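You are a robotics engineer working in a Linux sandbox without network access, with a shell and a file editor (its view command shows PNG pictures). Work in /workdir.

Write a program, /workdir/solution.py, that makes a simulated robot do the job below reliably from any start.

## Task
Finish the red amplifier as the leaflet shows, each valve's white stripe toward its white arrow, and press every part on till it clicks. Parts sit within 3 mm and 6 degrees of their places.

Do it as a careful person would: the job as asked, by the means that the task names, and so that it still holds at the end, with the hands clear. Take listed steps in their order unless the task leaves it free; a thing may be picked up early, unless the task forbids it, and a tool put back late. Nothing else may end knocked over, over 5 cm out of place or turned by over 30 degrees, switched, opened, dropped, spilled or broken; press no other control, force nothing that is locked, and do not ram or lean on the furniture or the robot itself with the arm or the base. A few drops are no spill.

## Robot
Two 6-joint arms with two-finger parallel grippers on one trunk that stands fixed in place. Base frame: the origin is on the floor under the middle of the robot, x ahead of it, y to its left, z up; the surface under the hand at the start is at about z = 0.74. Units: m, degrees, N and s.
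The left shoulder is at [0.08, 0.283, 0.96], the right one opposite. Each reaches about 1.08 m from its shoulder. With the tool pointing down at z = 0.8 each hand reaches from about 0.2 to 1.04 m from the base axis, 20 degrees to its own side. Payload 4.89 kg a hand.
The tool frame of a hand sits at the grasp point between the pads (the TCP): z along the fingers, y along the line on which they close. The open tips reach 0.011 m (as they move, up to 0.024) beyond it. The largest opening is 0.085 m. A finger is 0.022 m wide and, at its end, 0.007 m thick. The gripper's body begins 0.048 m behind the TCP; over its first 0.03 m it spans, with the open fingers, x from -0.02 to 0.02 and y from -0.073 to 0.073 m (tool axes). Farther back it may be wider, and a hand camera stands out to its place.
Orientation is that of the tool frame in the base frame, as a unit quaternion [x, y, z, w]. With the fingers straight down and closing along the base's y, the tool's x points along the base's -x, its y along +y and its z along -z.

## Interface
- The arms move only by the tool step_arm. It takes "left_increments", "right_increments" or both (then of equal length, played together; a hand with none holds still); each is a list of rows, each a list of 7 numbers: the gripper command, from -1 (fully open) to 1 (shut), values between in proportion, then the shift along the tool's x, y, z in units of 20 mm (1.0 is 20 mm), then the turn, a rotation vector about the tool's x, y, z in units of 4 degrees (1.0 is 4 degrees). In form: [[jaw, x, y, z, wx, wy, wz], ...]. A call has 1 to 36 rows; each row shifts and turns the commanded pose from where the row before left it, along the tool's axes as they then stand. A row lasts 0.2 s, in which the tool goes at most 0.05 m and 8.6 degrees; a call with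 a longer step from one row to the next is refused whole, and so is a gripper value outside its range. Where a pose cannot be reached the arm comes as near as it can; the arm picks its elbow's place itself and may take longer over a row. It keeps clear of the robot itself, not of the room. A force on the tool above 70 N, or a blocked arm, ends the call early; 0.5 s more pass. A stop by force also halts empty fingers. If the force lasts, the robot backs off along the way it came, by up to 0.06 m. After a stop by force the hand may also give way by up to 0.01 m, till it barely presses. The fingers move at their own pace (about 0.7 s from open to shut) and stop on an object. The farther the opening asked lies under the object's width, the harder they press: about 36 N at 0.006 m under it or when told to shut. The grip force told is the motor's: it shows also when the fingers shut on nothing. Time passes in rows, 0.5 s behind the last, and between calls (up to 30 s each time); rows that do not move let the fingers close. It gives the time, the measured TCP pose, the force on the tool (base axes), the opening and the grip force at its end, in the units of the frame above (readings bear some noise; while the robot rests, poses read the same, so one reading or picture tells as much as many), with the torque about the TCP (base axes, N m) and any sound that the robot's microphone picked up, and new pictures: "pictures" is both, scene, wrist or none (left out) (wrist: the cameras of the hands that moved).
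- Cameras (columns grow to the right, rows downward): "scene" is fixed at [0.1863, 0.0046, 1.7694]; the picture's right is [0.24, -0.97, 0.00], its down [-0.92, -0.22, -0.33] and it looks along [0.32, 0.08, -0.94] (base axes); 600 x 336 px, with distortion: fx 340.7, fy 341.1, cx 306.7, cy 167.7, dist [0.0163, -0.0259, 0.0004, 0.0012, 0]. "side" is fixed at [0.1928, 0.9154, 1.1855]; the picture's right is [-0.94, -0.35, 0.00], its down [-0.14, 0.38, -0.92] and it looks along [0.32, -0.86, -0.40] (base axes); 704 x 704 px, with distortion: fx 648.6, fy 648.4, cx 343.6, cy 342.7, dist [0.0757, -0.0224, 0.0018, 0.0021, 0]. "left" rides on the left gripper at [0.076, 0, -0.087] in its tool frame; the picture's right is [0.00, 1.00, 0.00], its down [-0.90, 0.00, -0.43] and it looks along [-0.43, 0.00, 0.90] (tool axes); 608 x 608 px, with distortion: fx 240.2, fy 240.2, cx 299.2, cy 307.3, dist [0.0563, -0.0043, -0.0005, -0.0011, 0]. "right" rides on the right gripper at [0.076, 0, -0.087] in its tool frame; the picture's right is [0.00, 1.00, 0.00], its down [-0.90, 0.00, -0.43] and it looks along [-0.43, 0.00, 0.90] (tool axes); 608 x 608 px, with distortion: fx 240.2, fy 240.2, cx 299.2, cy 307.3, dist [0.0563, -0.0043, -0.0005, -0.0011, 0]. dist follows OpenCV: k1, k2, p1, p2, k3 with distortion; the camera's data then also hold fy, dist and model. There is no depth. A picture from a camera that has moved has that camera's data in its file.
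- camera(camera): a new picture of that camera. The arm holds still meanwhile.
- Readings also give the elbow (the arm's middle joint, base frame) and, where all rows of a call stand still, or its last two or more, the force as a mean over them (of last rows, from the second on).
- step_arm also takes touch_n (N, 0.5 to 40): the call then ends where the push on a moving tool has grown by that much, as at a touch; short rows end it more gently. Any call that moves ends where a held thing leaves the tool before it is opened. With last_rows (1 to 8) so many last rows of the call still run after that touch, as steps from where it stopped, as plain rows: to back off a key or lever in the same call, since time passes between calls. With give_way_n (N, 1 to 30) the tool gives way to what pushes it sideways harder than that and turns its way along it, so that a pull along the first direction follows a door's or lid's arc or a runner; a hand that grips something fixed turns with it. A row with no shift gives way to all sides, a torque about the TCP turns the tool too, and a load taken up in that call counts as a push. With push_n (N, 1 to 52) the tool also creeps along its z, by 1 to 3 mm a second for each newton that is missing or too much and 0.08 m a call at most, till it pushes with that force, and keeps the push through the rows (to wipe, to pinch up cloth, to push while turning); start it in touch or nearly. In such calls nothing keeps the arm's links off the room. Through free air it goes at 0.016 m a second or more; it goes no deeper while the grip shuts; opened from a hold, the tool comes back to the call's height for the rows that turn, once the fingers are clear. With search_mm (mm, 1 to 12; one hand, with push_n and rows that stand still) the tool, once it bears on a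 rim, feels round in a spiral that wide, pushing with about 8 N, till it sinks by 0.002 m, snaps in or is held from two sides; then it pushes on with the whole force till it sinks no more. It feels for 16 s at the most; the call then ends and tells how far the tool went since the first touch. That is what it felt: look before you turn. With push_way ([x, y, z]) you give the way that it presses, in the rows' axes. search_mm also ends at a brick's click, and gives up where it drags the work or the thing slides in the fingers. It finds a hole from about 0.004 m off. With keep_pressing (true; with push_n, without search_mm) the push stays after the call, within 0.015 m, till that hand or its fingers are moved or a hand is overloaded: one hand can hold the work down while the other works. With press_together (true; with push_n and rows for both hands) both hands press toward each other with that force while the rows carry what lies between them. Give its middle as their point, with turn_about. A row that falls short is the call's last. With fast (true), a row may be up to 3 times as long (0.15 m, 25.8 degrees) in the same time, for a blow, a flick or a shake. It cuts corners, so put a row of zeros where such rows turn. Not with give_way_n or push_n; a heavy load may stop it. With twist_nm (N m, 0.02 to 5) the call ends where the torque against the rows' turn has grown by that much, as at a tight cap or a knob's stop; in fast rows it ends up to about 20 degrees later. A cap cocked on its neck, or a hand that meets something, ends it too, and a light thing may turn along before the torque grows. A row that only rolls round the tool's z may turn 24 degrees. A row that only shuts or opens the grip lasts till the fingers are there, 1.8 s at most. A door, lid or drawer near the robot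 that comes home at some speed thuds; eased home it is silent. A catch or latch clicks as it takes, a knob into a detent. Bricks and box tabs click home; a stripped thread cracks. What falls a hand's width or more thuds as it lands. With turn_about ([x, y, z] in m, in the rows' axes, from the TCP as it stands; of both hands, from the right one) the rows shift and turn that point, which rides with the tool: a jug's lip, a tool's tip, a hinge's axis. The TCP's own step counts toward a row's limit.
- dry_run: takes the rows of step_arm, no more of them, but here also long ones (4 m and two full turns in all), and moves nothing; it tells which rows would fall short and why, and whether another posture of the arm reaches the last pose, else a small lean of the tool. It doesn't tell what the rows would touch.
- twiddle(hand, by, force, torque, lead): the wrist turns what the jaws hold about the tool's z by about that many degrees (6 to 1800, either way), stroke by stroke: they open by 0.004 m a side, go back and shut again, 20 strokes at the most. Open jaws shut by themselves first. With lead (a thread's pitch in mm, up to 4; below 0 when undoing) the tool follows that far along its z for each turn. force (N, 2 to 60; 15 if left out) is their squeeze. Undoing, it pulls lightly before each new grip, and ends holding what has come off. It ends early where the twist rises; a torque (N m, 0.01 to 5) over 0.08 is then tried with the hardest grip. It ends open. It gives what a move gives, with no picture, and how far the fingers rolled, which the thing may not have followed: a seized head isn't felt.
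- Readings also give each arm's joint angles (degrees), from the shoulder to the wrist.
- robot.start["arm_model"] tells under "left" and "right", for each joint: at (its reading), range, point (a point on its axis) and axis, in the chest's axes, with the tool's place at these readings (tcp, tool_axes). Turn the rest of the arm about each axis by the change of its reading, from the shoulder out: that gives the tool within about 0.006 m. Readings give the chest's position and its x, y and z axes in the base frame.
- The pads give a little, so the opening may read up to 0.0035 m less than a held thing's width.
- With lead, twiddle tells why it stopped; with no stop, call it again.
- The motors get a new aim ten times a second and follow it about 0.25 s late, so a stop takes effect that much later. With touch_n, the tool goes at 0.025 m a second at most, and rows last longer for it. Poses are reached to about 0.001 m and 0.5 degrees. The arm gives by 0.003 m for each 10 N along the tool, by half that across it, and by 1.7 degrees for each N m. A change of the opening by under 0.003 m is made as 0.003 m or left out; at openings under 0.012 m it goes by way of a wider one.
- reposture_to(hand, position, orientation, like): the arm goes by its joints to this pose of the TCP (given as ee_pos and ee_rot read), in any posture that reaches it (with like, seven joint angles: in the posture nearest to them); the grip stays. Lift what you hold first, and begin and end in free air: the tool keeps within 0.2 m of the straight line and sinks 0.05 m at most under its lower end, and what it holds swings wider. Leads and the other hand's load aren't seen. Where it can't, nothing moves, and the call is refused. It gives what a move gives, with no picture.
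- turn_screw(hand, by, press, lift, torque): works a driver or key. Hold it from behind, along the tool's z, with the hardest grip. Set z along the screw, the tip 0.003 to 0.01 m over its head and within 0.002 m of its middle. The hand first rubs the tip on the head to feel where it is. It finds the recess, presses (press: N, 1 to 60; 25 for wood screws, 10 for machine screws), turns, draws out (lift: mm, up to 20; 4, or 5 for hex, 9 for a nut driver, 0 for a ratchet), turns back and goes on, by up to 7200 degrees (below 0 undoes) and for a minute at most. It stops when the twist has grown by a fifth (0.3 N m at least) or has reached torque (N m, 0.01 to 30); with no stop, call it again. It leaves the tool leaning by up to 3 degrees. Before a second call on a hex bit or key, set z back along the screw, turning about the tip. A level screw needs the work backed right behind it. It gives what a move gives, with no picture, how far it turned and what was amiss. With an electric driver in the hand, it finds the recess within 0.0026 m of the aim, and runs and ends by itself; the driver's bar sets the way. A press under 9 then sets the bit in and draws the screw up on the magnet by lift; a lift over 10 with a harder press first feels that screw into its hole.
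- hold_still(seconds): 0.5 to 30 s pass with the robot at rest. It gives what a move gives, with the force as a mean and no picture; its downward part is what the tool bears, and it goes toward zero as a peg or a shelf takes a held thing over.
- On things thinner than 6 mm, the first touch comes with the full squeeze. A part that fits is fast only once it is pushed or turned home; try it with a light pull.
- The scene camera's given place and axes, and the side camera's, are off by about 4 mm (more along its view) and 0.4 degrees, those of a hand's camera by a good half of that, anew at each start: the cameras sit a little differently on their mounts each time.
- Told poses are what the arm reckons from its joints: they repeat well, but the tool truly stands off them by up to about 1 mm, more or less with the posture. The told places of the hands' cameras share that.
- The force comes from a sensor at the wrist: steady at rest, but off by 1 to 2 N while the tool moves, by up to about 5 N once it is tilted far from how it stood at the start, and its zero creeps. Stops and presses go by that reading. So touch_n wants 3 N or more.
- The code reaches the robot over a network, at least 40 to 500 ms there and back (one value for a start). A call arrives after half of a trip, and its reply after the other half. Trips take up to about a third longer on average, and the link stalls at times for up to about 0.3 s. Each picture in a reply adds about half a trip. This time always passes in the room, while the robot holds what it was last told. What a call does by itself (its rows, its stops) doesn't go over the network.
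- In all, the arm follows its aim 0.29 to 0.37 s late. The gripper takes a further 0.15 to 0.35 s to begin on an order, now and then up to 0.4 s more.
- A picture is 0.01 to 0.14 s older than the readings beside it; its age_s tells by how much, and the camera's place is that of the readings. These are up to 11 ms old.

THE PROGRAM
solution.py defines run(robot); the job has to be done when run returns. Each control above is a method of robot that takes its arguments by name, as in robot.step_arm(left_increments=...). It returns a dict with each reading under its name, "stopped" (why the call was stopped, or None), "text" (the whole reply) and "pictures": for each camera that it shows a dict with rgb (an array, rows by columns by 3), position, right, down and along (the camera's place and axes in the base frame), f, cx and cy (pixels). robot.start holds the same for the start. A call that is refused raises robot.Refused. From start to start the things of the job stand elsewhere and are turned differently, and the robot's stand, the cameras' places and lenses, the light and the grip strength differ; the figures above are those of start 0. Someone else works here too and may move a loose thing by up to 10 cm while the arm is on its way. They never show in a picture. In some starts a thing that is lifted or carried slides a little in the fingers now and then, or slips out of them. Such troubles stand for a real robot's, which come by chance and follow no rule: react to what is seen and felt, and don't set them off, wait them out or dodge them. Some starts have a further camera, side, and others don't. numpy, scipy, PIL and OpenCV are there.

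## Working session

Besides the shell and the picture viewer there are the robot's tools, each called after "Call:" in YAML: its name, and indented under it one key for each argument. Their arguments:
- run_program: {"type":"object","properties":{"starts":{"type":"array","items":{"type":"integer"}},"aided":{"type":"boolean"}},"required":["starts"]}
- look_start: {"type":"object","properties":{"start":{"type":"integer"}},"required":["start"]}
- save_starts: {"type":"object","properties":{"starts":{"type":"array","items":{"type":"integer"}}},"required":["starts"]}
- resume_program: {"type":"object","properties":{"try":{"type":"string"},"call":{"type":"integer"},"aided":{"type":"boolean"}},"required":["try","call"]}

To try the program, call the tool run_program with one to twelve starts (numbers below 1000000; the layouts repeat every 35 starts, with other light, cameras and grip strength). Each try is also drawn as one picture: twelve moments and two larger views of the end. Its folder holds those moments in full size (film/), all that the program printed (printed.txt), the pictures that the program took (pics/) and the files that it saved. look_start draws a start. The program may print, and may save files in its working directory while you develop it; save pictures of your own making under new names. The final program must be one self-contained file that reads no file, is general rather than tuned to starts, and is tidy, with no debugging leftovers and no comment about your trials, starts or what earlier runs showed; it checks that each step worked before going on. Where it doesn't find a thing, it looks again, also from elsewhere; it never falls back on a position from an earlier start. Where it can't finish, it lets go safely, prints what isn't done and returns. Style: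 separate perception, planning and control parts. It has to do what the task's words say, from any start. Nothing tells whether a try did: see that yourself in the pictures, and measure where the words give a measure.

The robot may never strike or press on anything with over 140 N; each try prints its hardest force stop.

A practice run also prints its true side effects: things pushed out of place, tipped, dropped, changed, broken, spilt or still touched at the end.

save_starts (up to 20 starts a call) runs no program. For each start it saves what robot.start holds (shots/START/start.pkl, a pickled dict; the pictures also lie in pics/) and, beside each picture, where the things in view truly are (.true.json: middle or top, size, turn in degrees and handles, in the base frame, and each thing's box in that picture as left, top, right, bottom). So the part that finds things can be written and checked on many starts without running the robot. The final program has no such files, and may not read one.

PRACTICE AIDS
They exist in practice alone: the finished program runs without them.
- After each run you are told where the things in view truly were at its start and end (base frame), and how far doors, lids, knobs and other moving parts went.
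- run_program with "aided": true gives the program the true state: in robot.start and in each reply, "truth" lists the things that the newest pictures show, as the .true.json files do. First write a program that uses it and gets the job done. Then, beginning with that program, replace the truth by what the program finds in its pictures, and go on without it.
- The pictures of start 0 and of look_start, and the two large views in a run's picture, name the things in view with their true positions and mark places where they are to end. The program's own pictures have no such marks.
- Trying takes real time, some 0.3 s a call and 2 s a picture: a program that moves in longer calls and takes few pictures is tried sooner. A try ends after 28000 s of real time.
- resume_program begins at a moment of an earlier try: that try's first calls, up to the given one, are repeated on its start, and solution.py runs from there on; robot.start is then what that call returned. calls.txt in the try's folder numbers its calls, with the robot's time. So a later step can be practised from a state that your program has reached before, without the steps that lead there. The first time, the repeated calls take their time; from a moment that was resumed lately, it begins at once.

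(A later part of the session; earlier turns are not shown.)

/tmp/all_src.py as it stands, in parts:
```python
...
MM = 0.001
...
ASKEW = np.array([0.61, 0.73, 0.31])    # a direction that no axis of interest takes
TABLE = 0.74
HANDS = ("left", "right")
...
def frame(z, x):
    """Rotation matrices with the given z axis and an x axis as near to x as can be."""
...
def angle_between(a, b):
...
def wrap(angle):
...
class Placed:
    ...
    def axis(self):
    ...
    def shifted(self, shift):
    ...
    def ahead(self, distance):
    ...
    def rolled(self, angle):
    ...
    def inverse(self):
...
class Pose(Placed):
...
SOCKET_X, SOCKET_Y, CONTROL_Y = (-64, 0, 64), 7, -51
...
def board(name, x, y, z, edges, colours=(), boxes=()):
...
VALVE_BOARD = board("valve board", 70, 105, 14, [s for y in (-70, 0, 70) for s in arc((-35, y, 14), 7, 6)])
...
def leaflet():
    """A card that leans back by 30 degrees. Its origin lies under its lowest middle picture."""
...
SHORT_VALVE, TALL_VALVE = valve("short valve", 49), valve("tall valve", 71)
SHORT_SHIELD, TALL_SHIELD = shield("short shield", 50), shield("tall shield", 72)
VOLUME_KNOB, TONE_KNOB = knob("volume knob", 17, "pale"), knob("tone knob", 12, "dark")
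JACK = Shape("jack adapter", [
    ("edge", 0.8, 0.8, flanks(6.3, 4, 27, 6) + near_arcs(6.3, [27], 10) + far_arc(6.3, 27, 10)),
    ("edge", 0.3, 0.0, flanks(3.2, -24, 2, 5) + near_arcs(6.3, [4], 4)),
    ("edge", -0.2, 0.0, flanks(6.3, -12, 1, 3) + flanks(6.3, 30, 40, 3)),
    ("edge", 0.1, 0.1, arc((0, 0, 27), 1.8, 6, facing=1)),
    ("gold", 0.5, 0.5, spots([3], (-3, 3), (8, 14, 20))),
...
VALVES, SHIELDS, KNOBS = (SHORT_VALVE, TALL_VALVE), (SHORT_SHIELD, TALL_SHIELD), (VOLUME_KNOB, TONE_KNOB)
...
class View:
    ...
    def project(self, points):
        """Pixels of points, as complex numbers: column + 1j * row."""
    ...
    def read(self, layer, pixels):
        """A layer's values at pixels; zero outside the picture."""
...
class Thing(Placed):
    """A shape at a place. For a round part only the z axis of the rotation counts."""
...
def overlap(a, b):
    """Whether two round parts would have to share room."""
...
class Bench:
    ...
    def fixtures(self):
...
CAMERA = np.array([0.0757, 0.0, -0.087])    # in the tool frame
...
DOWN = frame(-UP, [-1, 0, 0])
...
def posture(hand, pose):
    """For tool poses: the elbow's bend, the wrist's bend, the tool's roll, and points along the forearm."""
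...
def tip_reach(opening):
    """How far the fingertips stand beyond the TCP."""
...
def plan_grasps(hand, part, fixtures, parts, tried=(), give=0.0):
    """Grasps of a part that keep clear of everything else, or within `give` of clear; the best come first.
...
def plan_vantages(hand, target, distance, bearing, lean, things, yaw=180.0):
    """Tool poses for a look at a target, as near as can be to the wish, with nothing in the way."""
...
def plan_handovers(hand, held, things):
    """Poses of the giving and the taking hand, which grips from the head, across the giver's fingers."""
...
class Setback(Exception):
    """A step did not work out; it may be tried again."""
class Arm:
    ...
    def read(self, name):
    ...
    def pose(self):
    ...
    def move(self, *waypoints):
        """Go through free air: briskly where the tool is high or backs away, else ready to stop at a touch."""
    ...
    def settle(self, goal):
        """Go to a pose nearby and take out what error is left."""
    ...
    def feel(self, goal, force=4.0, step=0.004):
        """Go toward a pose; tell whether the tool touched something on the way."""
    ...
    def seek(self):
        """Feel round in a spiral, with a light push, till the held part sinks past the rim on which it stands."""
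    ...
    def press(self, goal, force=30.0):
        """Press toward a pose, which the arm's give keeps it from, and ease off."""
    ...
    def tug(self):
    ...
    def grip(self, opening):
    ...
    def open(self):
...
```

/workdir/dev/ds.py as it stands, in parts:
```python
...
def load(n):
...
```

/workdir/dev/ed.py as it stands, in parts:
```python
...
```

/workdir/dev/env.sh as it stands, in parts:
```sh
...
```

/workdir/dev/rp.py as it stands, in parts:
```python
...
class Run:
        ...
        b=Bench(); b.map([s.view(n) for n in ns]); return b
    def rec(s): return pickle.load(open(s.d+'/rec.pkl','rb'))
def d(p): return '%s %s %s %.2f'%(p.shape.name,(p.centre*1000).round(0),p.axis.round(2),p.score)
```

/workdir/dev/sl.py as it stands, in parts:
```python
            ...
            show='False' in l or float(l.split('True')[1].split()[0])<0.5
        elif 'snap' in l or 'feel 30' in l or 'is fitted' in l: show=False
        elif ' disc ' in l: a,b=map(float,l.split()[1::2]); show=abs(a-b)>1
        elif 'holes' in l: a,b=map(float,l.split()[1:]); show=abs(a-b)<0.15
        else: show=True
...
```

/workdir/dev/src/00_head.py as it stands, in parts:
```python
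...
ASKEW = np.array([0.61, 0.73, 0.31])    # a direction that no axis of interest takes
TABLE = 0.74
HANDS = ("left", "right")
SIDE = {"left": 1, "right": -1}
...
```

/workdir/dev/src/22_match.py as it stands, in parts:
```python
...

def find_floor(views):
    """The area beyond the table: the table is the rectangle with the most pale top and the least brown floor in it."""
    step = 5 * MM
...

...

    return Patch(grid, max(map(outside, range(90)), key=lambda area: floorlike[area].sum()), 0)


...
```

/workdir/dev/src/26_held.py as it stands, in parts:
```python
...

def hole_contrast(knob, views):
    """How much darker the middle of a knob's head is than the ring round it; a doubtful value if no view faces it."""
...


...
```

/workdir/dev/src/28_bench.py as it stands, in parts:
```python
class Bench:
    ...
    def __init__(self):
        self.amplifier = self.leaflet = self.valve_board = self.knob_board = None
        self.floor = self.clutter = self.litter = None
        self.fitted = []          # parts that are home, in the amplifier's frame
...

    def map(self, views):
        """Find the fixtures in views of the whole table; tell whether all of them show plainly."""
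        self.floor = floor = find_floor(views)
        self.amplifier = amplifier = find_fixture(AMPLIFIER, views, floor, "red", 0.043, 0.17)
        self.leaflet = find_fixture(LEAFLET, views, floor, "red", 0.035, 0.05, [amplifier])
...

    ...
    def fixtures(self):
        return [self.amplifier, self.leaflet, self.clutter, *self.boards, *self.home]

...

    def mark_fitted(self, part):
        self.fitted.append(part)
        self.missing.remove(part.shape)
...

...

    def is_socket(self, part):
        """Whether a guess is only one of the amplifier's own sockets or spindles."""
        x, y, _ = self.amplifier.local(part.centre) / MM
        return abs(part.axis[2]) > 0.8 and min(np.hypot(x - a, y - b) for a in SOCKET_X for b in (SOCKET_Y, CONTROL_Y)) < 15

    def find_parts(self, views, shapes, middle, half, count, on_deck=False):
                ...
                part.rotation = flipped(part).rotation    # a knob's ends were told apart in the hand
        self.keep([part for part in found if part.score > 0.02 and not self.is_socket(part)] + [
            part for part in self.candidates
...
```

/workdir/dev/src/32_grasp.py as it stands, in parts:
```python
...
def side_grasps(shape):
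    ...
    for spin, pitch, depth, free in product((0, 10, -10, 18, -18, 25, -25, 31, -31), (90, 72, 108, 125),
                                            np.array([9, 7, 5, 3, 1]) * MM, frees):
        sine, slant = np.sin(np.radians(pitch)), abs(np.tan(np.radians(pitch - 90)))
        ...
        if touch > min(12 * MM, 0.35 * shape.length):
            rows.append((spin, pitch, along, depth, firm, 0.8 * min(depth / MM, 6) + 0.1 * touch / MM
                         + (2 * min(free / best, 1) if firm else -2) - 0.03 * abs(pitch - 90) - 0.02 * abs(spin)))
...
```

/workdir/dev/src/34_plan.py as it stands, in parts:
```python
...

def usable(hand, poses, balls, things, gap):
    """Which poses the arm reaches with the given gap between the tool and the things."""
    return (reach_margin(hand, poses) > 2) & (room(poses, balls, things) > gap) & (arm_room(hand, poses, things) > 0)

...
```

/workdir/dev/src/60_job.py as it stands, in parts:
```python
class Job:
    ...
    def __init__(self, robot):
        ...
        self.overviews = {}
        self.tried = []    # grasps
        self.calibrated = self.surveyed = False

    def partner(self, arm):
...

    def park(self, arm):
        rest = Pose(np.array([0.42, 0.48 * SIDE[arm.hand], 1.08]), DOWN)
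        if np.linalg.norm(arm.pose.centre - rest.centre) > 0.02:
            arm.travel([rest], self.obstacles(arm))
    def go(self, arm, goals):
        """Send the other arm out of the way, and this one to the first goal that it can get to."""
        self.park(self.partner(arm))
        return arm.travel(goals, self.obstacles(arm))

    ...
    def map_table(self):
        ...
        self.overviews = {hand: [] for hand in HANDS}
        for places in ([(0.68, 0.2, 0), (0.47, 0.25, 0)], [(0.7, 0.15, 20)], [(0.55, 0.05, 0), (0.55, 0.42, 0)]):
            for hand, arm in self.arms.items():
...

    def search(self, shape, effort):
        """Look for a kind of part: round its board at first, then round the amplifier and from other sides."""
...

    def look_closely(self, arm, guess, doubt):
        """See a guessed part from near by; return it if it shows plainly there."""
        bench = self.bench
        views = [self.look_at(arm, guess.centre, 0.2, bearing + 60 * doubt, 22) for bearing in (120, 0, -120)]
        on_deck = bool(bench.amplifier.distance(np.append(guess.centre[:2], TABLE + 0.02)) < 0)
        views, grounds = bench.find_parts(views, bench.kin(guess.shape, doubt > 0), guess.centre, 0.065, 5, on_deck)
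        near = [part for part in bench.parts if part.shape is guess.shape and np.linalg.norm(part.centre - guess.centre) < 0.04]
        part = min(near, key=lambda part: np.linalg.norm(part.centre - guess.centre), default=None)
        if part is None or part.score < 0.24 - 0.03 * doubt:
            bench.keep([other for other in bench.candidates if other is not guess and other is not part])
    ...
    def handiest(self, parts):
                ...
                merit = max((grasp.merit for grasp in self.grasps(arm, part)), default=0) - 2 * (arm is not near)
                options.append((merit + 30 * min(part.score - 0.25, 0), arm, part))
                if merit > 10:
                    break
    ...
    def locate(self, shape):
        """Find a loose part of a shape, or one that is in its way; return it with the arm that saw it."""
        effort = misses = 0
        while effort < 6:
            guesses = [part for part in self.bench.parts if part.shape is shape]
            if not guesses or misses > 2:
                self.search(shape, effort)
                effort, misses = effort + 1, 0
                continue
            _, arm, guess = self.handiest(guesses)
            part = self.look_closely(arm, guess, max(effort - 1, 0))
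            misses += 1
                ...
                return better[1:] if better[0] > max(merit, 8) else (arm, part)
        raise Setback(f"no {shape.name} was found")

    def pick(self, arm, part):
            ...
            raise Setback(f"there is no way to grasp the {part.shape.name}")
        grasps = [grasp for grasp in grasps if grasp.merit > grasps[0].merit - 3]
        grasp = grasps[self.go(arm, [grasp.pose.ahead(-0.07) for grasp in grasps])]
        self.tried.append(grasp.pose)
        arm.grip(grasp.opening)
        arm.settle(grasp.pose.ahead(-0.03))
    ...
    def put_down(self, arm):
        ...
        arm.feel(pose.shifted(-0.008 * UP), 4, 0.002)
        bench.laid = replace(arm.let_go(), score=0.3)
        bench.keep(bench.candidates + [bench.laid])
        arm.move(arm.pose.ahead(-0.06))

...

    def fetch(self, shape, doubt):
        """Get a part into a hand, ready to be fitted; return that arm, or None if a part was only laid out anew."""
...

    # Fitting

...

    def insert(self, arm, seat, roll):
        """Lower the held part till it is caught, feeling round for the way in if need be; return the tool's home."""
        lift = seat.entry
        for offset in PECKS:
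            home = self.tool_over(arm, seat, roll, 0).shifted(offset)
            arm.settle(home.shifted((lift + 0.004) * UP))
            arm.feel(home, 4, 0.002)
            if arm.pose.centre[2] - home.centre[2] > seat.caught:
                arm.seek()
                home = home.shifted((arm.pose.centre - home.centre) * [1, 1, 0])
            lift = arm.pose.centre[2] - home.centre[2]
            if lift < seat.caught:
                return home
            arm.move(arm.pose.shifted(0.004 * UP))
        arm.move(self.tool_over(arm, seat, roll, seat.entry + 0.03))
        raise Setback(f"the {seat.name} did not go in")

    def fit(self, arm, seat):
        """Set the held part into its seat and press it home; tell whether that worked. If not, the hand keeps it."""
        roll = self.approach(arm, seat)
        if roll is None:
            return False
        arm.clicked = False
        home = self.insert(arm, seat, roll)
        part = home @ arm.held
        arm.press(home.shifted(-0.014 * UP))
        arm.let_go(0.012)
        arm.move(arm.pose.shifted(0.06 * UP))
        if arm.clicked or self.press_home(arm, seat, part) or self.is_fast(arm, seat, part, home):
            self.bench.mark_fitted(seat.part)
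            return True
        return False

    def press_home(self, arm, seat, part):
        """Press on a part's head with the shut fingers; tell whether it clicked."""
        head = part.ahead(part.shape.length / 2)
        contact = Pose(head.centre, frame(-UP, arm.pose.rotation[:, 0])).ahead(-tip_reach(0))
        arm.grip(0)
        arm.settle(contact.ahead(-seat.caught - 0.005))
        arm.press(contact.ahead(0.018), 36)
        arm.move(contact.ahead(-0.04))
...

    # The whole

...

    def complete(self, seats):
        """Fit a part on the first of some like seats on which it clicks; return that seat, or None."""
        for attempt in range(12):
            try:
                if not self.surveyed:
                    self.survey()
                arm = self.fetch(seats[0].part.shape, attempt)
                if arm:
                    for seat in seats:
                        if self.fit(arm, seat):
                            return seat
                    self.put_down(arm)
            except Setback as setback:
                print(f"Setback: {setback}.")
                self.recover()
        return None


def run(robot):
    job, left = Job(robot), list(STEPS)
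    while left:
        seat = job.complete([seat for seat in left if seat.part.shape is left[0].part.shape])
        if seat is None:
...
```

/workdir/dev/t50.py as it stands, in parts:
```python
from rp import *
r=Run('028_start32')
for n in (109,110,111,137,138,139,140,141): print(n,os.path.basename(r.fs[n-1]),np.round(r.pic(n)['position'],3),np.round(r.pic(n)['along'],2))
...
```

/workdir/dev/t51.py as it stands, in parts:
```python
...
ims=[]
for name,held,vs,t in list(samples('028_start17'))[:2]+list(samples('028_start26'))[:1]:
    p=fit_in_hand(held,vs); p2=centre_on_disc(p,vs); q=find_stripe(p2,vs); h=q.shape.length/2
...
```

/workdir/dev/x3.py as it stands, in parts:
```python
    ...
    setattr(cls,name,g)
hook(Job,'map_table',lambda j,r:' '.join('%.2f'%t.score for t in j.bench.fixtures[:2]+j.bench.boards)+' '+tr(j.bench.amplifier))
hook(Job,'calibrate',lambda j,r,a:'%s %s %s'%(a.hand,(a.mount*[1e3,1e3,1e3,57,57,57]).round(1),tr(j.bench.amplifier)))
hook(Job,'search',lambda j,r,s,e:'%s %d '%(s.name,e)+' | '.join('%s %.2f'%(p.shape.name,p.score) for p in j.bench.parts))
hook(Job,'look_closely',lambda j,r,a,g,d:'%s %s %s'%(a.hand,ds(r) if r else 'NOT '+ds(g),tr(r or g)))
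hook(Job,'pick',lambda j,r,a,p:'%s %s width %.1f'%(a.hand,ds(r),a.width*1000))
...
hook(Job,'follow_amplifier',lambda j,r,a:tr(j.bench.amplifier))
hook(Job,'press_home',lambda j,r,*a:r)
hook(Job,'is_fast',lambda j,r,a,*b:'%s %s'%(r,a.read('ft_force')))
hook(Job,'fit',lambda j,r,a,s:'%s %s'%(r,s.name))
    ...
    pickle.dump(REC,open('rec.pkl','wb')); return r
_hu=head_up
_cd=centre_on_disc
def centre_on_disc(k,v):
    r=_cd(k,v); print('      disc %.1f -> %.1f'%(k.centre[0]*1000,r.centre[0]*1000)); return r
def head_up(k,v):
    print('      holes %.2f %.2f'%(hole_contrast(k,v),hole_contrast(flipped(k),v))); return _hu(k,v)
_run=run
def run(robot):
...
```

View /tmp/m.png

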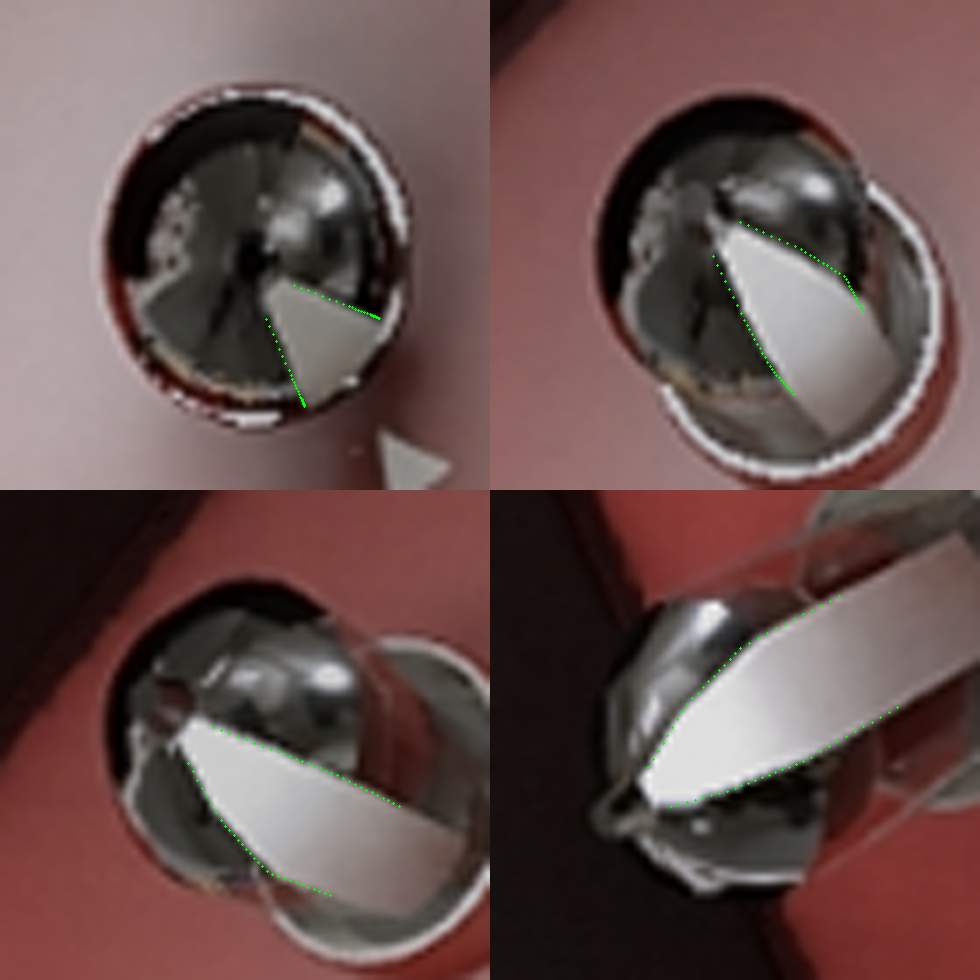

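```bash
cd /workdir/dev; . ./env.sh; cat > t54.py <<'E'
from rp import *
ims=[]
for name in ('028_start32','028_start17','028_start11','028_start31','028_start26','028_start34'):
    r=Run(name); vs=[r.view(n) for n in (11,12,13,14)]
    acc=0; w=0
    for v in vs:
        im,ok=plane(v,[0.6,0,TABLE],np.array([0,-1,0]),np.array([1,0,0]),1.6,1.1,0.0025); acc=acc+im*ok[...,None]; w=w+ok
    im=np.ascontiguousarray((acc/np.maximum(w,.01)[...,None]).clip(0,255).astype(np.uint8))
    for x in np.arange(0.1,1.15,0.1): cv2.putText(im,'%.1f-'%x,(0,int((1.15-x)/0.0025)+4),0,0.4,(0,255,255),1)
    ims.append(im)
mont(ims,2)
E
python t54.py
```

```text
(no output)
```

View /tmp/m.png

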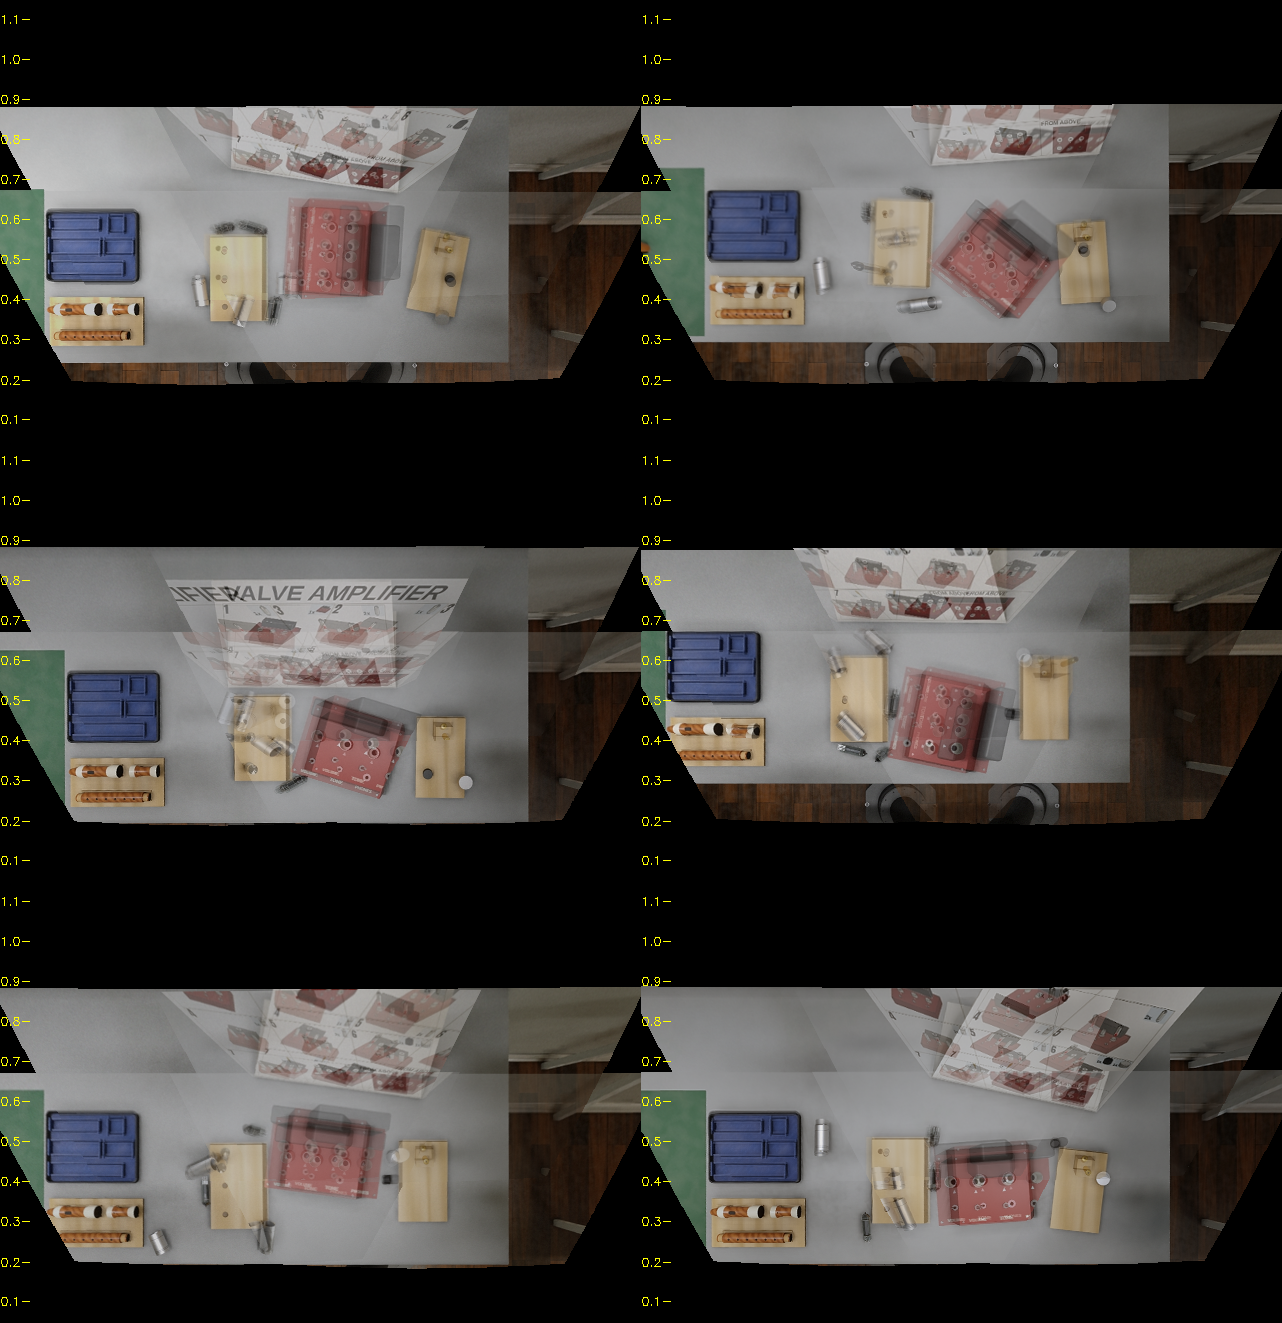

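```bash
cd /workdir/dev; . ./env.sh; cat > t55.py <<'E'
from rp import *
ims=[]
for name,ns in (('028_start32',(112,141)),('028_start17',(11,13)),('028_start11',(11,13))):
    r=Run(name)
    for n in ns:
        v=r.view(n,608)
        im,ok=plane(v,[0.9,v.eye[1],TABLE],np.array([0,-1,0]),np.array([1,0,0]),1.0,0.5,0.0016)
        im=np.ascontiguousarray(im.clip(0,255).astype(np.uint8))
        for x in np.arange(0.7,1.15,0.05): cv2.putText(im,'%.2f-'%x,(0,int((1.15-x)/0.0016)+4),0,0.4,(0,255,255),1)
        ims.append(im)
mont(ims,2)
E
python t55.py
```

```text
(no output)
```

View /tmp/m.png

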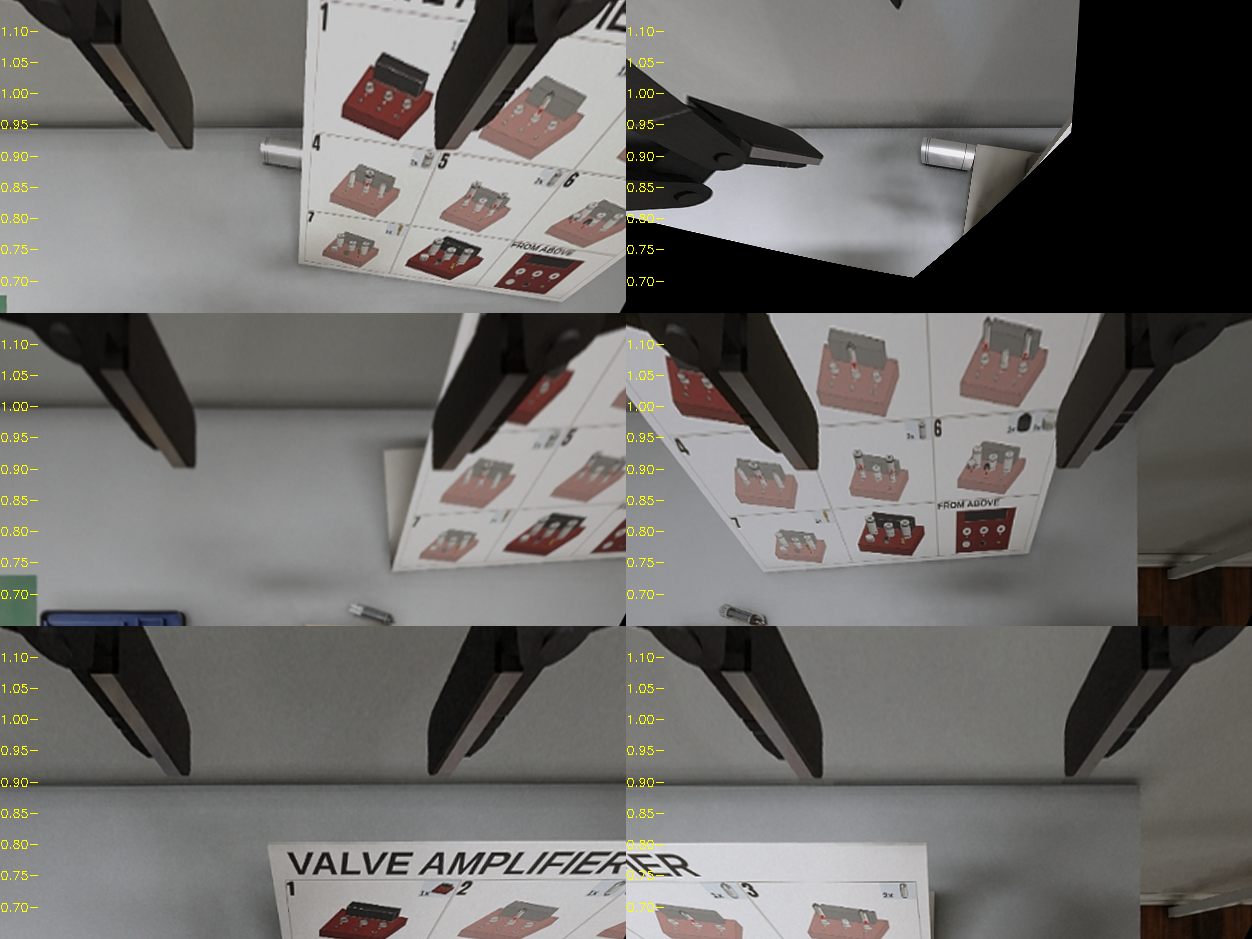

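```bash
cd /workdir/dev; . ./env.sh; cat > sd.py <<'E'
# slides: expected against measured place in the hand
from rp import *
import sys
for dd in sorted(sum((glob.glob('/workdir/runs/'+p) for p in sys.argv[1:]),[])):
    try: r=Run(dd.split('/')[-1]); R=r.rec()
    except Exception: continue
    out=[]
    for x in R:
        a,b=x['prior'],x['out']; e=(b[1]-a[1])*1000; ang=angle_between(a[2][:,2],b[2][:,2]); ang=min(ang,180-ang)
        if np.hypot(e[0],e[2])>2.5 or ang>5: out.append('p%d %s%s (%.0f,%.0f)->(%.0f,%.0f) %.0fdeg'%(x['views'][-1][1]['n'],a[0],' up' if abs(a[2][2,2])>.8 else '',*a[1][::2]*1000,*b[1][::2]*1000,ang))
    print(dd[-11:],len(R),'; '.join(out))
E
python sd.py '02[0-8]*'
```

```text
021_start19 1 p116 short valve (14,18)->(11,17) 1deg
/021_start5 13 
/022_start1 15 p42 short valve up (1,27)->(2,25) 0deg
022_start19 15 p93 tall shield (16,20)->(15,18) 2deg
/022_start3 14 
/022_start6 13 p25 short valve up (-1,27)->(-2,24) 0deg
/022_start8 15 
/022_start9 15 
026_start18 15 
026_start23 14 p127 tone knob up (-0,22)->(0,19) 13deg
026_start25 14 p80 tall shield (5,14)->(6,22) 14deg; p84 tall shield up (-0,31)->(-1,28) 0deg
/026_start6 13 p25 short valve up (-0,31)->(-1,29) 0deg
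028_start11 12 
028_start17 11 
028_start26 14 p102 tall shield (14,21)->(11,31) 30deg
028_start31 15 
028_start32 11 p39 short valve (6,19)->(7,23) 3deg; p56 tall valve up (-0,29)->(2,31) 0deg; p108 tall shield (-5,15)->(13,22) 0deg
028_start34 14 p84 tall shield up (0,35)->(3,32) 2deg
```

```bash
cd /workdir/dev; . ./env.sh; cat > t56.py <<'E'
from rp import *
r=Run('028_start17'); b=r.bench()
k=Thing(VOLUME_KNOB,np.array([390.3,-362,755.1])*MM,frame([-0.53,-0.07,0.85],ASKEW),0.66)
for h in HANDS:
    G=plan_grasps(h,k,b.fixtures,[k]); print(h,len(G))
    for g in G[:4]: print('  %.1f'%g.merit,g.firm,g.pose.axis.round(2),g.pose.rotation[:,0].round(2),np.round(posture(h,g.pose)[:3]))
print(d(b.knob_board))
E
python t56.py; sed -n '586,592p' ../runs/028_start17/calls.txt; grep -o '"arm_model".\{0,600\}' -r ../start0 | head -2
```

```text
left 40
  13.7 True [ 0.53  0.07 -0.85] [-0.84 -0.11 -0.53] [ 58. 121.  72.]
  13.7 True [ 0.53  0.07 -0.85] [0.84 0.11 0.53] [  58.  121. -108.]
  13.3 True [ 0.53  0.07 -0.85] [-0.84 -0.11 -0.53] [ 58. 121.  72.]
  13.3 True [ 0.53  0.07 -0.85] [0.84 0.11 0.53] [  58.  121. -108.]
right 40
  8.6 False [ 0.17 -0.21 -0.96] [-0.83 -0.56 -0.03] [155. 101. -40.]
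  8.6 False [ 0.17 -0.21 -0.96] [0.83 0.56 0.03] [155. 101. 140.]
  8.5 False [ 0.11  0.24 -0.96] [-0.95  0.32 -0.03] [156.  75.  -9.]
  8.5 False [ 0.09  0.13 -0.99] [ 0.99 -0.1   0.07] [154.  81. 164.]
knob board [ 494. -303.  740.] [0. 0. 1.] 1.51
586 1031.5 s dry_run
587 1036.0 s step_arm
588 1036.0 s camera
589 1040.5 s dry_run
590 1040.7 s dry_run
591 1040.8 s dry_run
592 1041.0 s dry_run
```

```bash
cd /workdir/dev; . ./env.sh; cp -r src src_bak3; python - <<'E'
from ed import *
edit('src/00_head.py',('TABLE = 0.74\n','TABLE, TABLE_DEPTH = 0.74, 0.7\n'))
edit('src/22_match.py',('''def find_floor(views):
    """The area beyond the table: the table is the rectangle with the most pale top and the least brown floor in it."""''',
'''def find_room(views):
    """The area beyond the table, and the wall behind it.

    The table is the rectangle with the most pale top and the least brown floor in it.
    """'''),
('''    return Patch(grid, max(map(outside, range(90)), key=lambda area: floorlike[area].sum()), 0)
''','''    ahead = max(range(-45, 45), key=lambda bearing: floorlike[outside(bearing)].sum())
    floor, depth = outside(ahead), grid @ direction(ahead)
    wall = depth > depth[~floor].min() + TABLE_DEPTH
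    return Patch(grid, floor | wall, 0), Patch(grid, wall, 2)
'''))
edit('src/28_bench.py',('self.floor = self.clutter = self.litter = None','self.floor = self.wall = self.clutter = self.litter = None'),
('        self.floor = floor = find_floor(views)\n','        floor, self.wall = find_room(views)\n        self.floor = floor\n'),
('self.leaflet, self.clutter, *self.boards','self.leaflet, self.wall, self.clutter, *self.boards'),
('''    def mark_fitted(self, part):
''','''    def mark_laid(self, part):
        self.laid = replace(part, score=0.3)
        self.keep(self.candidates + [self.laid])

    def mark_fitted(self, part):
'''),
('''    def is_socket(self, part):
        """Whether a guess is only one of the amplifier's own sockets or spindles."""
        x, y, _ = self.amplifier.local(part.centre) / MM
        return abs(part.axis[2]) > 0.8 and min(np.hypot(x - a, y - b) for a in SOCKET_X for b in (SOCKET_Y, CONTROL_Y)) < 15
''','''    def on_deck(self, part):
        return bool(self.amplifier.distance(np.append(part.centre[:2], TABLE + 0.02)) < 0)

    def is_likely(self, part):
        """Whether a guess is worth keeping. The amplifier's own sockets and spindles look much like parts."""
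        if not self.on_deck(part) or self.laid and overlap(part, self.laid):
            return part.score > 0.02
        x, y, _ = self.amplifier.local(part.centre) / MM
        to_socket = min(np.hypot(x - a, y - b) for a in SOCKET_X for b in (SOCKET_Y, CONTROL_Y))
        return part.score > 0.27 and (abs(part.axis[2]) < 0.8 or to_socket > 15)
'''),
('if part.score > 0.02 and not self.is_socket(part)]','if self.is_likely(part)]'))
edit('src/26_held.py',('def hole_contrast','''def stripe_twist(valve, view):
    """How far the stripe of a standing valve is turned from its x axis, and how plainly it shows, from 0 to 1.

    The stripe tapers over the dome toward the axis, so its outline tells this wherever the valve stands.
    """
    along, twists = np.linspace(0.3, 3, 30), np.arange(-25, 25.1, 0.5)
    radii, depths = (np.interp(along, range(4), knots)[:, None] * MM for knots in ((2, 7.6, 10.6, 10.6), (0, 3.2, 7.5, 14)))

    def outline(outward):
        edges = [radii * direction(angle) + side * outward * direction(angle + 90) + (valve.shape.length / 2 - depths) * UP
                 for side in (-1, 1) for angle in [twists[:, None] + side * 22.5]]
        return view.project(valve.at(np.hstack(edges)))

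    inner, outer, shift = outline(-0.5 * MM), outline(0.5 * MM), 0
    for steps in (np.arange(-12, 13) * 0.7, np.arange(-5, 6) * 0.15):
        shifts = shift + (steps[:, None] + 1j * steps).ravel()
        inside, outside = (np.log(view.read("light", pixels + shifts[:, None, None]) + 20) for pixels in (inner, outer))
        scores = np.tanh((inside - outside) / 0.6).mean(-1)
        shift = shifts[scores.max(1).argmax()]
    return twists[scores.max(0).argmax()], scores.max()


def hole_contrast'''))
edit('src/32_grasp.py',('np.array([9, 7, 5, 3, 1]) * MM, frees','np.linspace(MM, shape.radius - 2 * MM, 6), frees'),
('0.8 * min(depth / MM, 6) + 0.1 * touch / MM','0.4 * (min(depth / MM, 6) + depth / MM) + 0.1 * touch / MM'))
cut('src/34_plan.py','PECKS = ','\n\ndef usable')
J='src/60_job.py'
edit(J,('''        self.tried = []    # grasps
''','''        self.tried = []    # grasps
        self.effort = 0    # how often the part in question has been searched for
'''),
('''    def park(self, arm):
        rest = Pose(np.array([0.42, 0.48 * SIDE[arm.hand], 1.08]), DOWN)
''','''    def park(self, arm, far=False):
        rest = Pose(np.array([0.42, (0.7 if far else 0.48) * SIDE[arm.hand], 1.08]), DOWN)
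'''),
('''        self.park(self.partner(arm))
''','''        self.park(self.partner(arm), far=any(pose.centre[1] * SIDE[arm.hand] < -0.2 for pose in [arm.pose, *goals]))
'''),
('(0.47, 0.25, 0)]','(0.44, 0.25, 0)]'))
cut(J,'    def search(','    def look_closely','''    def search(self, shape):
        """Look for a kind of part round its board at first; later for all parts, and from place to place."""
        bench, effort = self.bench, self.effort
        own, other = sorted(bench.boards, key=lambda board: board.shape is not board_of(shape))
        near, far = sorted(bench.leaflet.at([[-0.32, 0, 0], [0.32, 0, 0]]), key=own.distance)
        middle = [own.centre, bench.amplifier.centre, own.centre, near, other.centre, far][effort % 6]
        arm = self.arms["left" if middle[1] > 0 else "right"]
        views = [self.look_at(arm, middle + [x, 0, 0], 0.3, bearing + 30 * effort, 15)
                 for x, bearing in ((-0.06, -90), (0.06, -90), (0.06, 90), (-0.06, 90))]
        half = 0.5 if effort else 0.3 if own.shape is VALVE_BOARD else 0.2
        bench.find_parts(views + self.overviews[arm.hand], bench.kin(shape, effort > 0), middle, half, 12, effort > 0)
        self.effort += 1

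''')
edit(J,('''    def look_closely(self, arm, guess, doubt):
        """See a guessed part from near by; return it if it shows plainly there."""
        bench = self.bench
''','''    def look_closely(self, arm, guess):
        """See a guessed part from near by; return it if it shows plainly there."""
        bench, doubt = self.bench, max(self.effort - 1, 0)
'''),
('''        on_deck = bool(bench.amplifier.distance(np.append(guess.centre[:2], TABLE + 0.02)) < 0)
        views, grounds = bench.find_parts(views, bench.kin(guess.shape, doubt > 0), guess.centre, 0.065, 5, on_deck)
''','''        shapes = bench.kin(guess.shape, doubt > 0)
        views, grounds = bench.find_parts(views, shapes, guess.centre, 0.065, 5, bench.on_deck(guess))
'''),
('part.score < 0.24 - 0.03 * doubt','part.score < 0.24 - 0.02 * min(doubt, 6)'),
('''                options.append((merit + 30 * min(part.score - 0.25, 0), arm, part))
''','''                options.append((merit + 30 * min(part.score - 0.25, 0) + 8 * self.bench.on_deck(part), arm, part))
'''),
('''        effort = misses = 0
        while effort < 6:
''','''        misses = 0
        while self.effort < 14:
'''),
('''                self.search(shape, effort)
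                effort, misses = effort + 1, 0
''','''                self.search(shape)
                misses = 0
'''),
('self.look_closely(arm, guess, max(effort - 1, 0))','self.look_closely(arm, guess)'),
('''        raise Setback(f"no {shape.name} was found")
''','''        return None, None
'''),
('''        grasp = grasps[self.go(arm, [grasp.pose.ahead(-0.07) for grasp in grasps])]
        self.tried.append(grasp.pose)
''','''        grasps = [grasp for grasp in grasps if grasp.merit > grasps[0].merit - 3][:12]
        tried, self.tried = self.tried, self.tried + [grasp.pose for grasp in grasps]    # all, if none can be reached
        grasp = grasps[self.go(arm, [grasp.pose.ahead(-0.07) for grasp in grasps])]
        self.tried = tried + [grasp.pose]
'''),
('''        grasps = [grasp for grasp in grasps if grasp.merit > grasps[0].merit - 3]
''',''),
('''        bench.laid = replace(arm.let_go(), score=0.3)
        bench.keep(bench.candidates + [bench.laid])
''','''        bench.mark_laid(arm.let_go())
'''))
cut(J,'    def fetch(','    # Fitting','''    def make_ready(self, arm, shape, doubt):
        """See how the part sits in the hand, and change hands if need be; return the arm that can fit it, or None."""
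        if doubt or shape is not JACK or not is_upright(arm.held):
            self.inspect(arm)
        if arm.held.shape is shape and not is_upright(arm.held):
            taker = self.hand_over(arm)
            if taker:
                arm = taker
                self.inspect(arm)
        stripe_unclear = shape in VALVES and arm.held.score < max(4 - doubt, 1.5)
        if arm.held.shape is shape and is_upright(arm.held) and not stripe_unclear:
            return arm
        self.put_down(arm)
        return None

''')
cut(J,'    def insert(','    # The whole','''    def insert(self, arm, seat, roll):
        """Lower the held part, feeling round for the way in if need be; return the tool's home if it is caught."""
        home = self.tool_over(arm, seat, roll, 0)
        arm.settle(home.shifted((seat.entry + 0.004) * UP))
        arm.feel(home, 4, 0.002)
        for _ in range(3):
            if arm.pose.centre[2] - home.centre[2] > seat.caught:
                arm.seek()
                home = home.shifted((arm.pose.centre - home.centre) * [1, 1, 0])
        return home if arm.pose.centre[2] - home.centre[2] <= seat.caught else None

    def true_up(self, arm, seat, home):
        """Let a valve stand loose in its socket, look at it, and take it again to turn its stripe to the arrow.

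        Return the tool's home if the stripe was seen to point right.
        """
        bench = self.bench
        for _ in range(4):
            valve = replace(arm.let_go(0.012), rotation=(bench.amplifier @ seat.part).rotation)
            bench.mark_laid(valve)
            arm.move(home.shifted(0.06 * UP))
            head, front, yaw = valve.ahead(0.02).centre, bearing_of(valve.rotation[:, 0]), bearing_of(home.rotation[:, 0])
            views = [self.look_at(arm, head, 0.14, front + swing, 35, yaw) for swing in (-20, 20)]
            twist, plainness = np.mean([stripe_twist(valve, view) for view in views], axis=0)
            self.go(arm, [home.shifted(0.06 * UP)])
            self.take_again(arm, valve, home)
            bench.forget(valve)
            if plainness < 0.4:
                break
            if abs(twist) < 2.5:
                return home
            home = valve.rolled(-twist) @ valve.inverse() @ home
            arm.settle(home)
        return None

    def take_again(self, arm, part, grip):
        arm.grip(2 * part.shape.radius + 0.012)
        arm.settle(grip.shifted(0.04 * UP))
        arm.feel(grip, 5)
        arm.take(part, 2 * part.shape.radius)

    def fit(self, arm, seat):
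        """Set the held part into its seat and press it home; tell whether that worked. If not, the hand keeps it."""
        roll = self.approach(arm, seat)
        if roll is None:
            return False
        arm.clicked = False
        home = self.insert(arm, seat, roll)
        if home and seat.part.shape in VALVES:
            home = self.true_up(arm, seat, home)
        if home and self.press_home(arm, seat, home):
            self.bench.mark_fitted(seat.part)
            return True
        arm.move(arm.pose.shifted((seat.entry + 0.04) * UP))
        return False

    def press_home(self, arm, seat, home):
        """Press the held part on; if it gives no click, press on its head too, and at last try it with a light pull."""
        arm.press(home.shifted(-0.014 * UP))
        arm.let_go(0.012)
        part = replace(self.bench.amplifier @ seat.part, centre=(home @ held).centre)
        return True

''')
E
grep -n "def press_home" -A8 src/60_job.py
```

```text
317:    def press_home(self, arm, seat, home):
318-        """Press the held part on; if it gives no click, press on its head too, and at last try it with a light pull."""
319-        arm.press(home.shifted(-0.014 * UP))
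320-        arm.let_go(0.012)
321-        part = replace(self.bench.amplifier @ seat.part, centre=(home @ held).centre)
322-        return True
323-
324-    # The whole
325-
```

```bash
cd /workdir/dev; . ./env.sh; python - <<'E'
from ed import *
J='src/60_job.py'
cut(J,'    def press_home(','    # The whole','''    def press_home(self, arm, seat, home):
        """Press the held part on till it clicks; tell whether it is fast. If not, it is in the hand again.

        Without a click, the shut fingers press on its head, and at last it is tried with a light pull.
        """
        part = self.bench.amplifier @ seat.part
        arm.press(home.shifted(-0.014 * UP))
        arm.let_go(0.012)
        arm.move(home.shifted(0.06 * UP))
        if not arm.clicked:
            contact = Pose(part.ahead(part.shape.length / 2).centre, frame(-UP, home.rotation[:, 0])).ahead(-tip_reach(0))
            arm.grip(0)
            arm.settle(contact.ahead(-seat.caught - 0.005))
            arm.press(contact.ahead(0.018), 36)
            arm.move(contact.ahead(-0.04))
        if not arm.clicked:
            self.take_again(arm, part, home)
            if not arm.tug():
                return False
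            arm.let_go(0.012)
            arm.move(home.shifted(0.06 * UP))
        return True

''')
cut(J,'    def complete(','\n\ndef run(','''    def complete(self, seats):
        """Fit a part on the first of some like seats on which it clicks; return that seat, or None."""
        shape, self.effort = seats[0].part.shape, 0
        for attempt in range(14):
            try:
                if not self.surveyed:
                    self.survey()
                arm, part = self.locate(shape)
                if part is None:
                    break
                if self.pick(arm, part).firm and part.shape is shape:
                    for retry, seat in enumerate(seats * 2):
                        arm = arm and self.make_ready(arm, shape, attempt + retry)
                        if arm and self.fit(arm, seat):
                            return seat
                if arm:
                    self.put_down(arm)
            except Setback as setback:
                print(f"Setback: {setback}.")
                self.recover()
        return None
''')
edit(J,('''        """Find a loose part of a shape, or one that is in its way; return it with the arm that saw it."""''',
'''        """Find a loose part of a shape, or one that is in its way; return the arm to take it and the part."""'''))
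edit('x3.py',("lambda j,r,s,e:'%s %d '%(s.name,e)","lambda j,r,s:'%s %d '%(s.name,j.effort-1)"),("lambda j,r,a,g,d:'%s %s %s'","lambda j,r,a,g:'%s %s %s'"),
("hook(Job,'press_home',lambda j,r,*a:r)\nhook(Job,'is_fast',lambda j,r,a,*b:'%s %s'%(r,a.read('ft_force')))","hook(Arm,'tug',lambda a,r:r)"),
("_hu=head_up\n",'''_hu=head_up
_st=stripe_twist
def stripe_twist(k,v):
    r=_st(k,v); t=min(TRUTH[TN[k.shape.name]],key=lambda t:np.linalg.norm(t['centre']-k.centre)); e=wrap(t['yaw']-90-bearing_of(k.rotation[:,0]))
    print('      twist %.1f %.2f true %.1f'%(*r,e),((k.centre-t['centre'])*1000).round(0),t['tilt'])
    REC.append(dict(kind='twist',valve=(k.shape.name,k.centre,k.rotation),info=v.info,true=e,t=t)); pickle.dump(REC,open('rec.pkl','wb')); return r
'''),("' '.join('%.2f'%t.score for t in j.bench.fixtures[:2]+j.bench.boards)+' '","' '.join('%.2f'%t.score for t in j.bench.fixtures[:2]+j.bench.boards)+' wall %.3f '%(0.5+j.bench.wall.distance(np.array([.5,0,.8])))"))
edit('rp.py',("def rec(s): return pickle.load(open(s.d+'/rec.pkl','rb'))","def rec(s,kind='hand'): return [x for x in pickle.load(open(s.d+'/rec.pkl','rb')) if x['kind']==kind]"))
edit('sl.py',("        elif 'holes' in l:","        elif ' twist ' in l: q=l.split(); show=abs(float(q[1])-float(q[4]))>2 or abs(float(q[4]))>2.5 or float(q[2])<0.7\n        elif ' seek ' in l: show=True; l=l[:l.rindex('[')]\n        elif 'holes' in l:"),
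("        elif 'snap' in l or","        elif 'as was asked' in l and '! call' in l or 'snap' in l or"))
E
sed -n '/def recover/,/def complete/p' src/60_job.py; cat > t57.py <<'E'
from rp import *
for name in ('028_start32','028_start17','028_start11'):
    b=Run(name).bench(); print(name,0.5+b.wall.distance(np.array([.5,0,.8])))
r=Run('028_start32'); b=r.bench()
k=Thing(TALL_SHIELD,np.array([894,241,756])*MM,frame([.15,1,0],ASKEW),0.66)
G=plan_grasps('left',k,b.fixtures,[k]); print(len(G))
for g in G[:3]: print('  %.1f'%g.merit,g.firm,g.width,g.pose.axis.round(2),g.pose.rotation[:,0].round(2))
print([p.at(CAMERA).round(2) for bb in (120,0,-120) for p in plan_vantages('left',k.centre,0.2,bb,22,b.things)[:1]])
for sh in (SHORT_VALVE,TALL_VALVE,SHORT_SHIELD,TALL_SHIELD,VOLUME_KNOB,TONE_KNOB,JACK):
  for yaw in (0,90,180):
    k=Thing(sh,np.array([.6,.33,TABLE+sh.radius]),frame(direction(yaw),ASKEW),0.66)
    G=plan_grasps('left',k,b.fixtures,[k])
    for g in G[:1]:
        held=g.pose.inverse()@k; print(sh.name,'%.1f'%g.merit,g.firm,(held.centre*1000).round(1),held.axis.round(2),len(list(islice(plan_handovers('left',held,b.things),8))))
E
python t57.py
```

```text
    def recover(self):
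        """Back both hands off, lay down what they hold and forget where things were."""
        self.surveyed = False
        for arm in sorted(self.arms.values(), key=lambda arm: arm.held is not None):
            for _ in range(3):
                try:
                    if room(arm.pose, arm.balls, self.obstacles(arm)) < 0.03:
                        arm.move(arm.pose.ahead(-0.05))
                    if arm.held:
                        self.put_down(arm)
                    self.park(arm)
                    break
                except Setback as setback:
                    print(setback)

    def complete(self, seats):
028_start32 0.9475000000000007
028_start17 0.9975000000000007
028_start11 0.8375000000000006
40
  13.0 True 0.032 [ 0.31 -0.05 -0.95] [ 0.15  0.99 -0.  ]
  12.4 True 0.032 [ 0.31 -0.05 -0.95] [ 0.15  0.99 -0.  ]
  12.4 True 0.032 [ 0.42 -0.06 -0.91] [ 0.15  0.99 -0.  ]
[array([0.86, 0.31, 0.94]), array([0.89, 0.32, 0.94]), array([0.83, 0.28, 0.94])]
short valve 17.5 True [-5.5  0.  15.8] [-1. -0. -0.] 8
short valve 17.5 True [ 5.5 -0.  15.8] [ 1.  0. -0.] 8
short valve 17.5 True [ 5.5  0.  15.8] [ 1.  0. -0.] 8
tall valve 17.5 True [-9.5  0.  15.8] [-1. -0. -0.] 8
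tall valve 17.5 True [ 9.5 -0.  15.8] [ 1.  0. -0.] 8
tall valve 17.5 True [ 9.5  0.  15.8] [ 1.  0. -0.] 8
short shield 19.7 True [-12.    0.    9.6] [-1. -0. -0.] 8
short shield 19.7 True [12.  -0.   9.6] [ 1.  0. -0.] 8
short shield 19.7 True [12.   0.   9.6] [ 1.  0. -0.] 8
tall shield 19.7 True [-5.   0.   9.6] [-1. -0. -0.] 8
tall shield 19.7 True [ 5.  -0.   9.6] [ 1.  0. -0.] 8
tall shield 19.7 True [5.  0.  9.6] [ 1.  0. -0.] 8
volume knob 18.3 True [-13.   -0.    8.4] [-1. -0. -0.] 0
volume knob 18.3 True [13.   0.   8.4] [ 1.  0. -0.] 0
volume knob 18.3 True [13.  -0.   8.4] [ 1.  0. -0.] 0
tone knob 16.3 True [-13.    0.   14.2] [-1. -0. -0.] 8
tone knob 16.3 True [13.   0.  14.2] [ 1.  0. -0.] 8
tone knob 16.3 True [13.   0.  14.2] [ 1.  0. -0.] 8
jack adapter 15.1 True [-1.2  0.  20.2] [-1. -0. -0.] 8
jack adapter 15.1 True [ 1.3 -0.  20.2] [ 1.  0. -0.] 8
jack adapter 15.1 True [ 1.2  0.  20.2] [ 1.  0. -0.] 8
```

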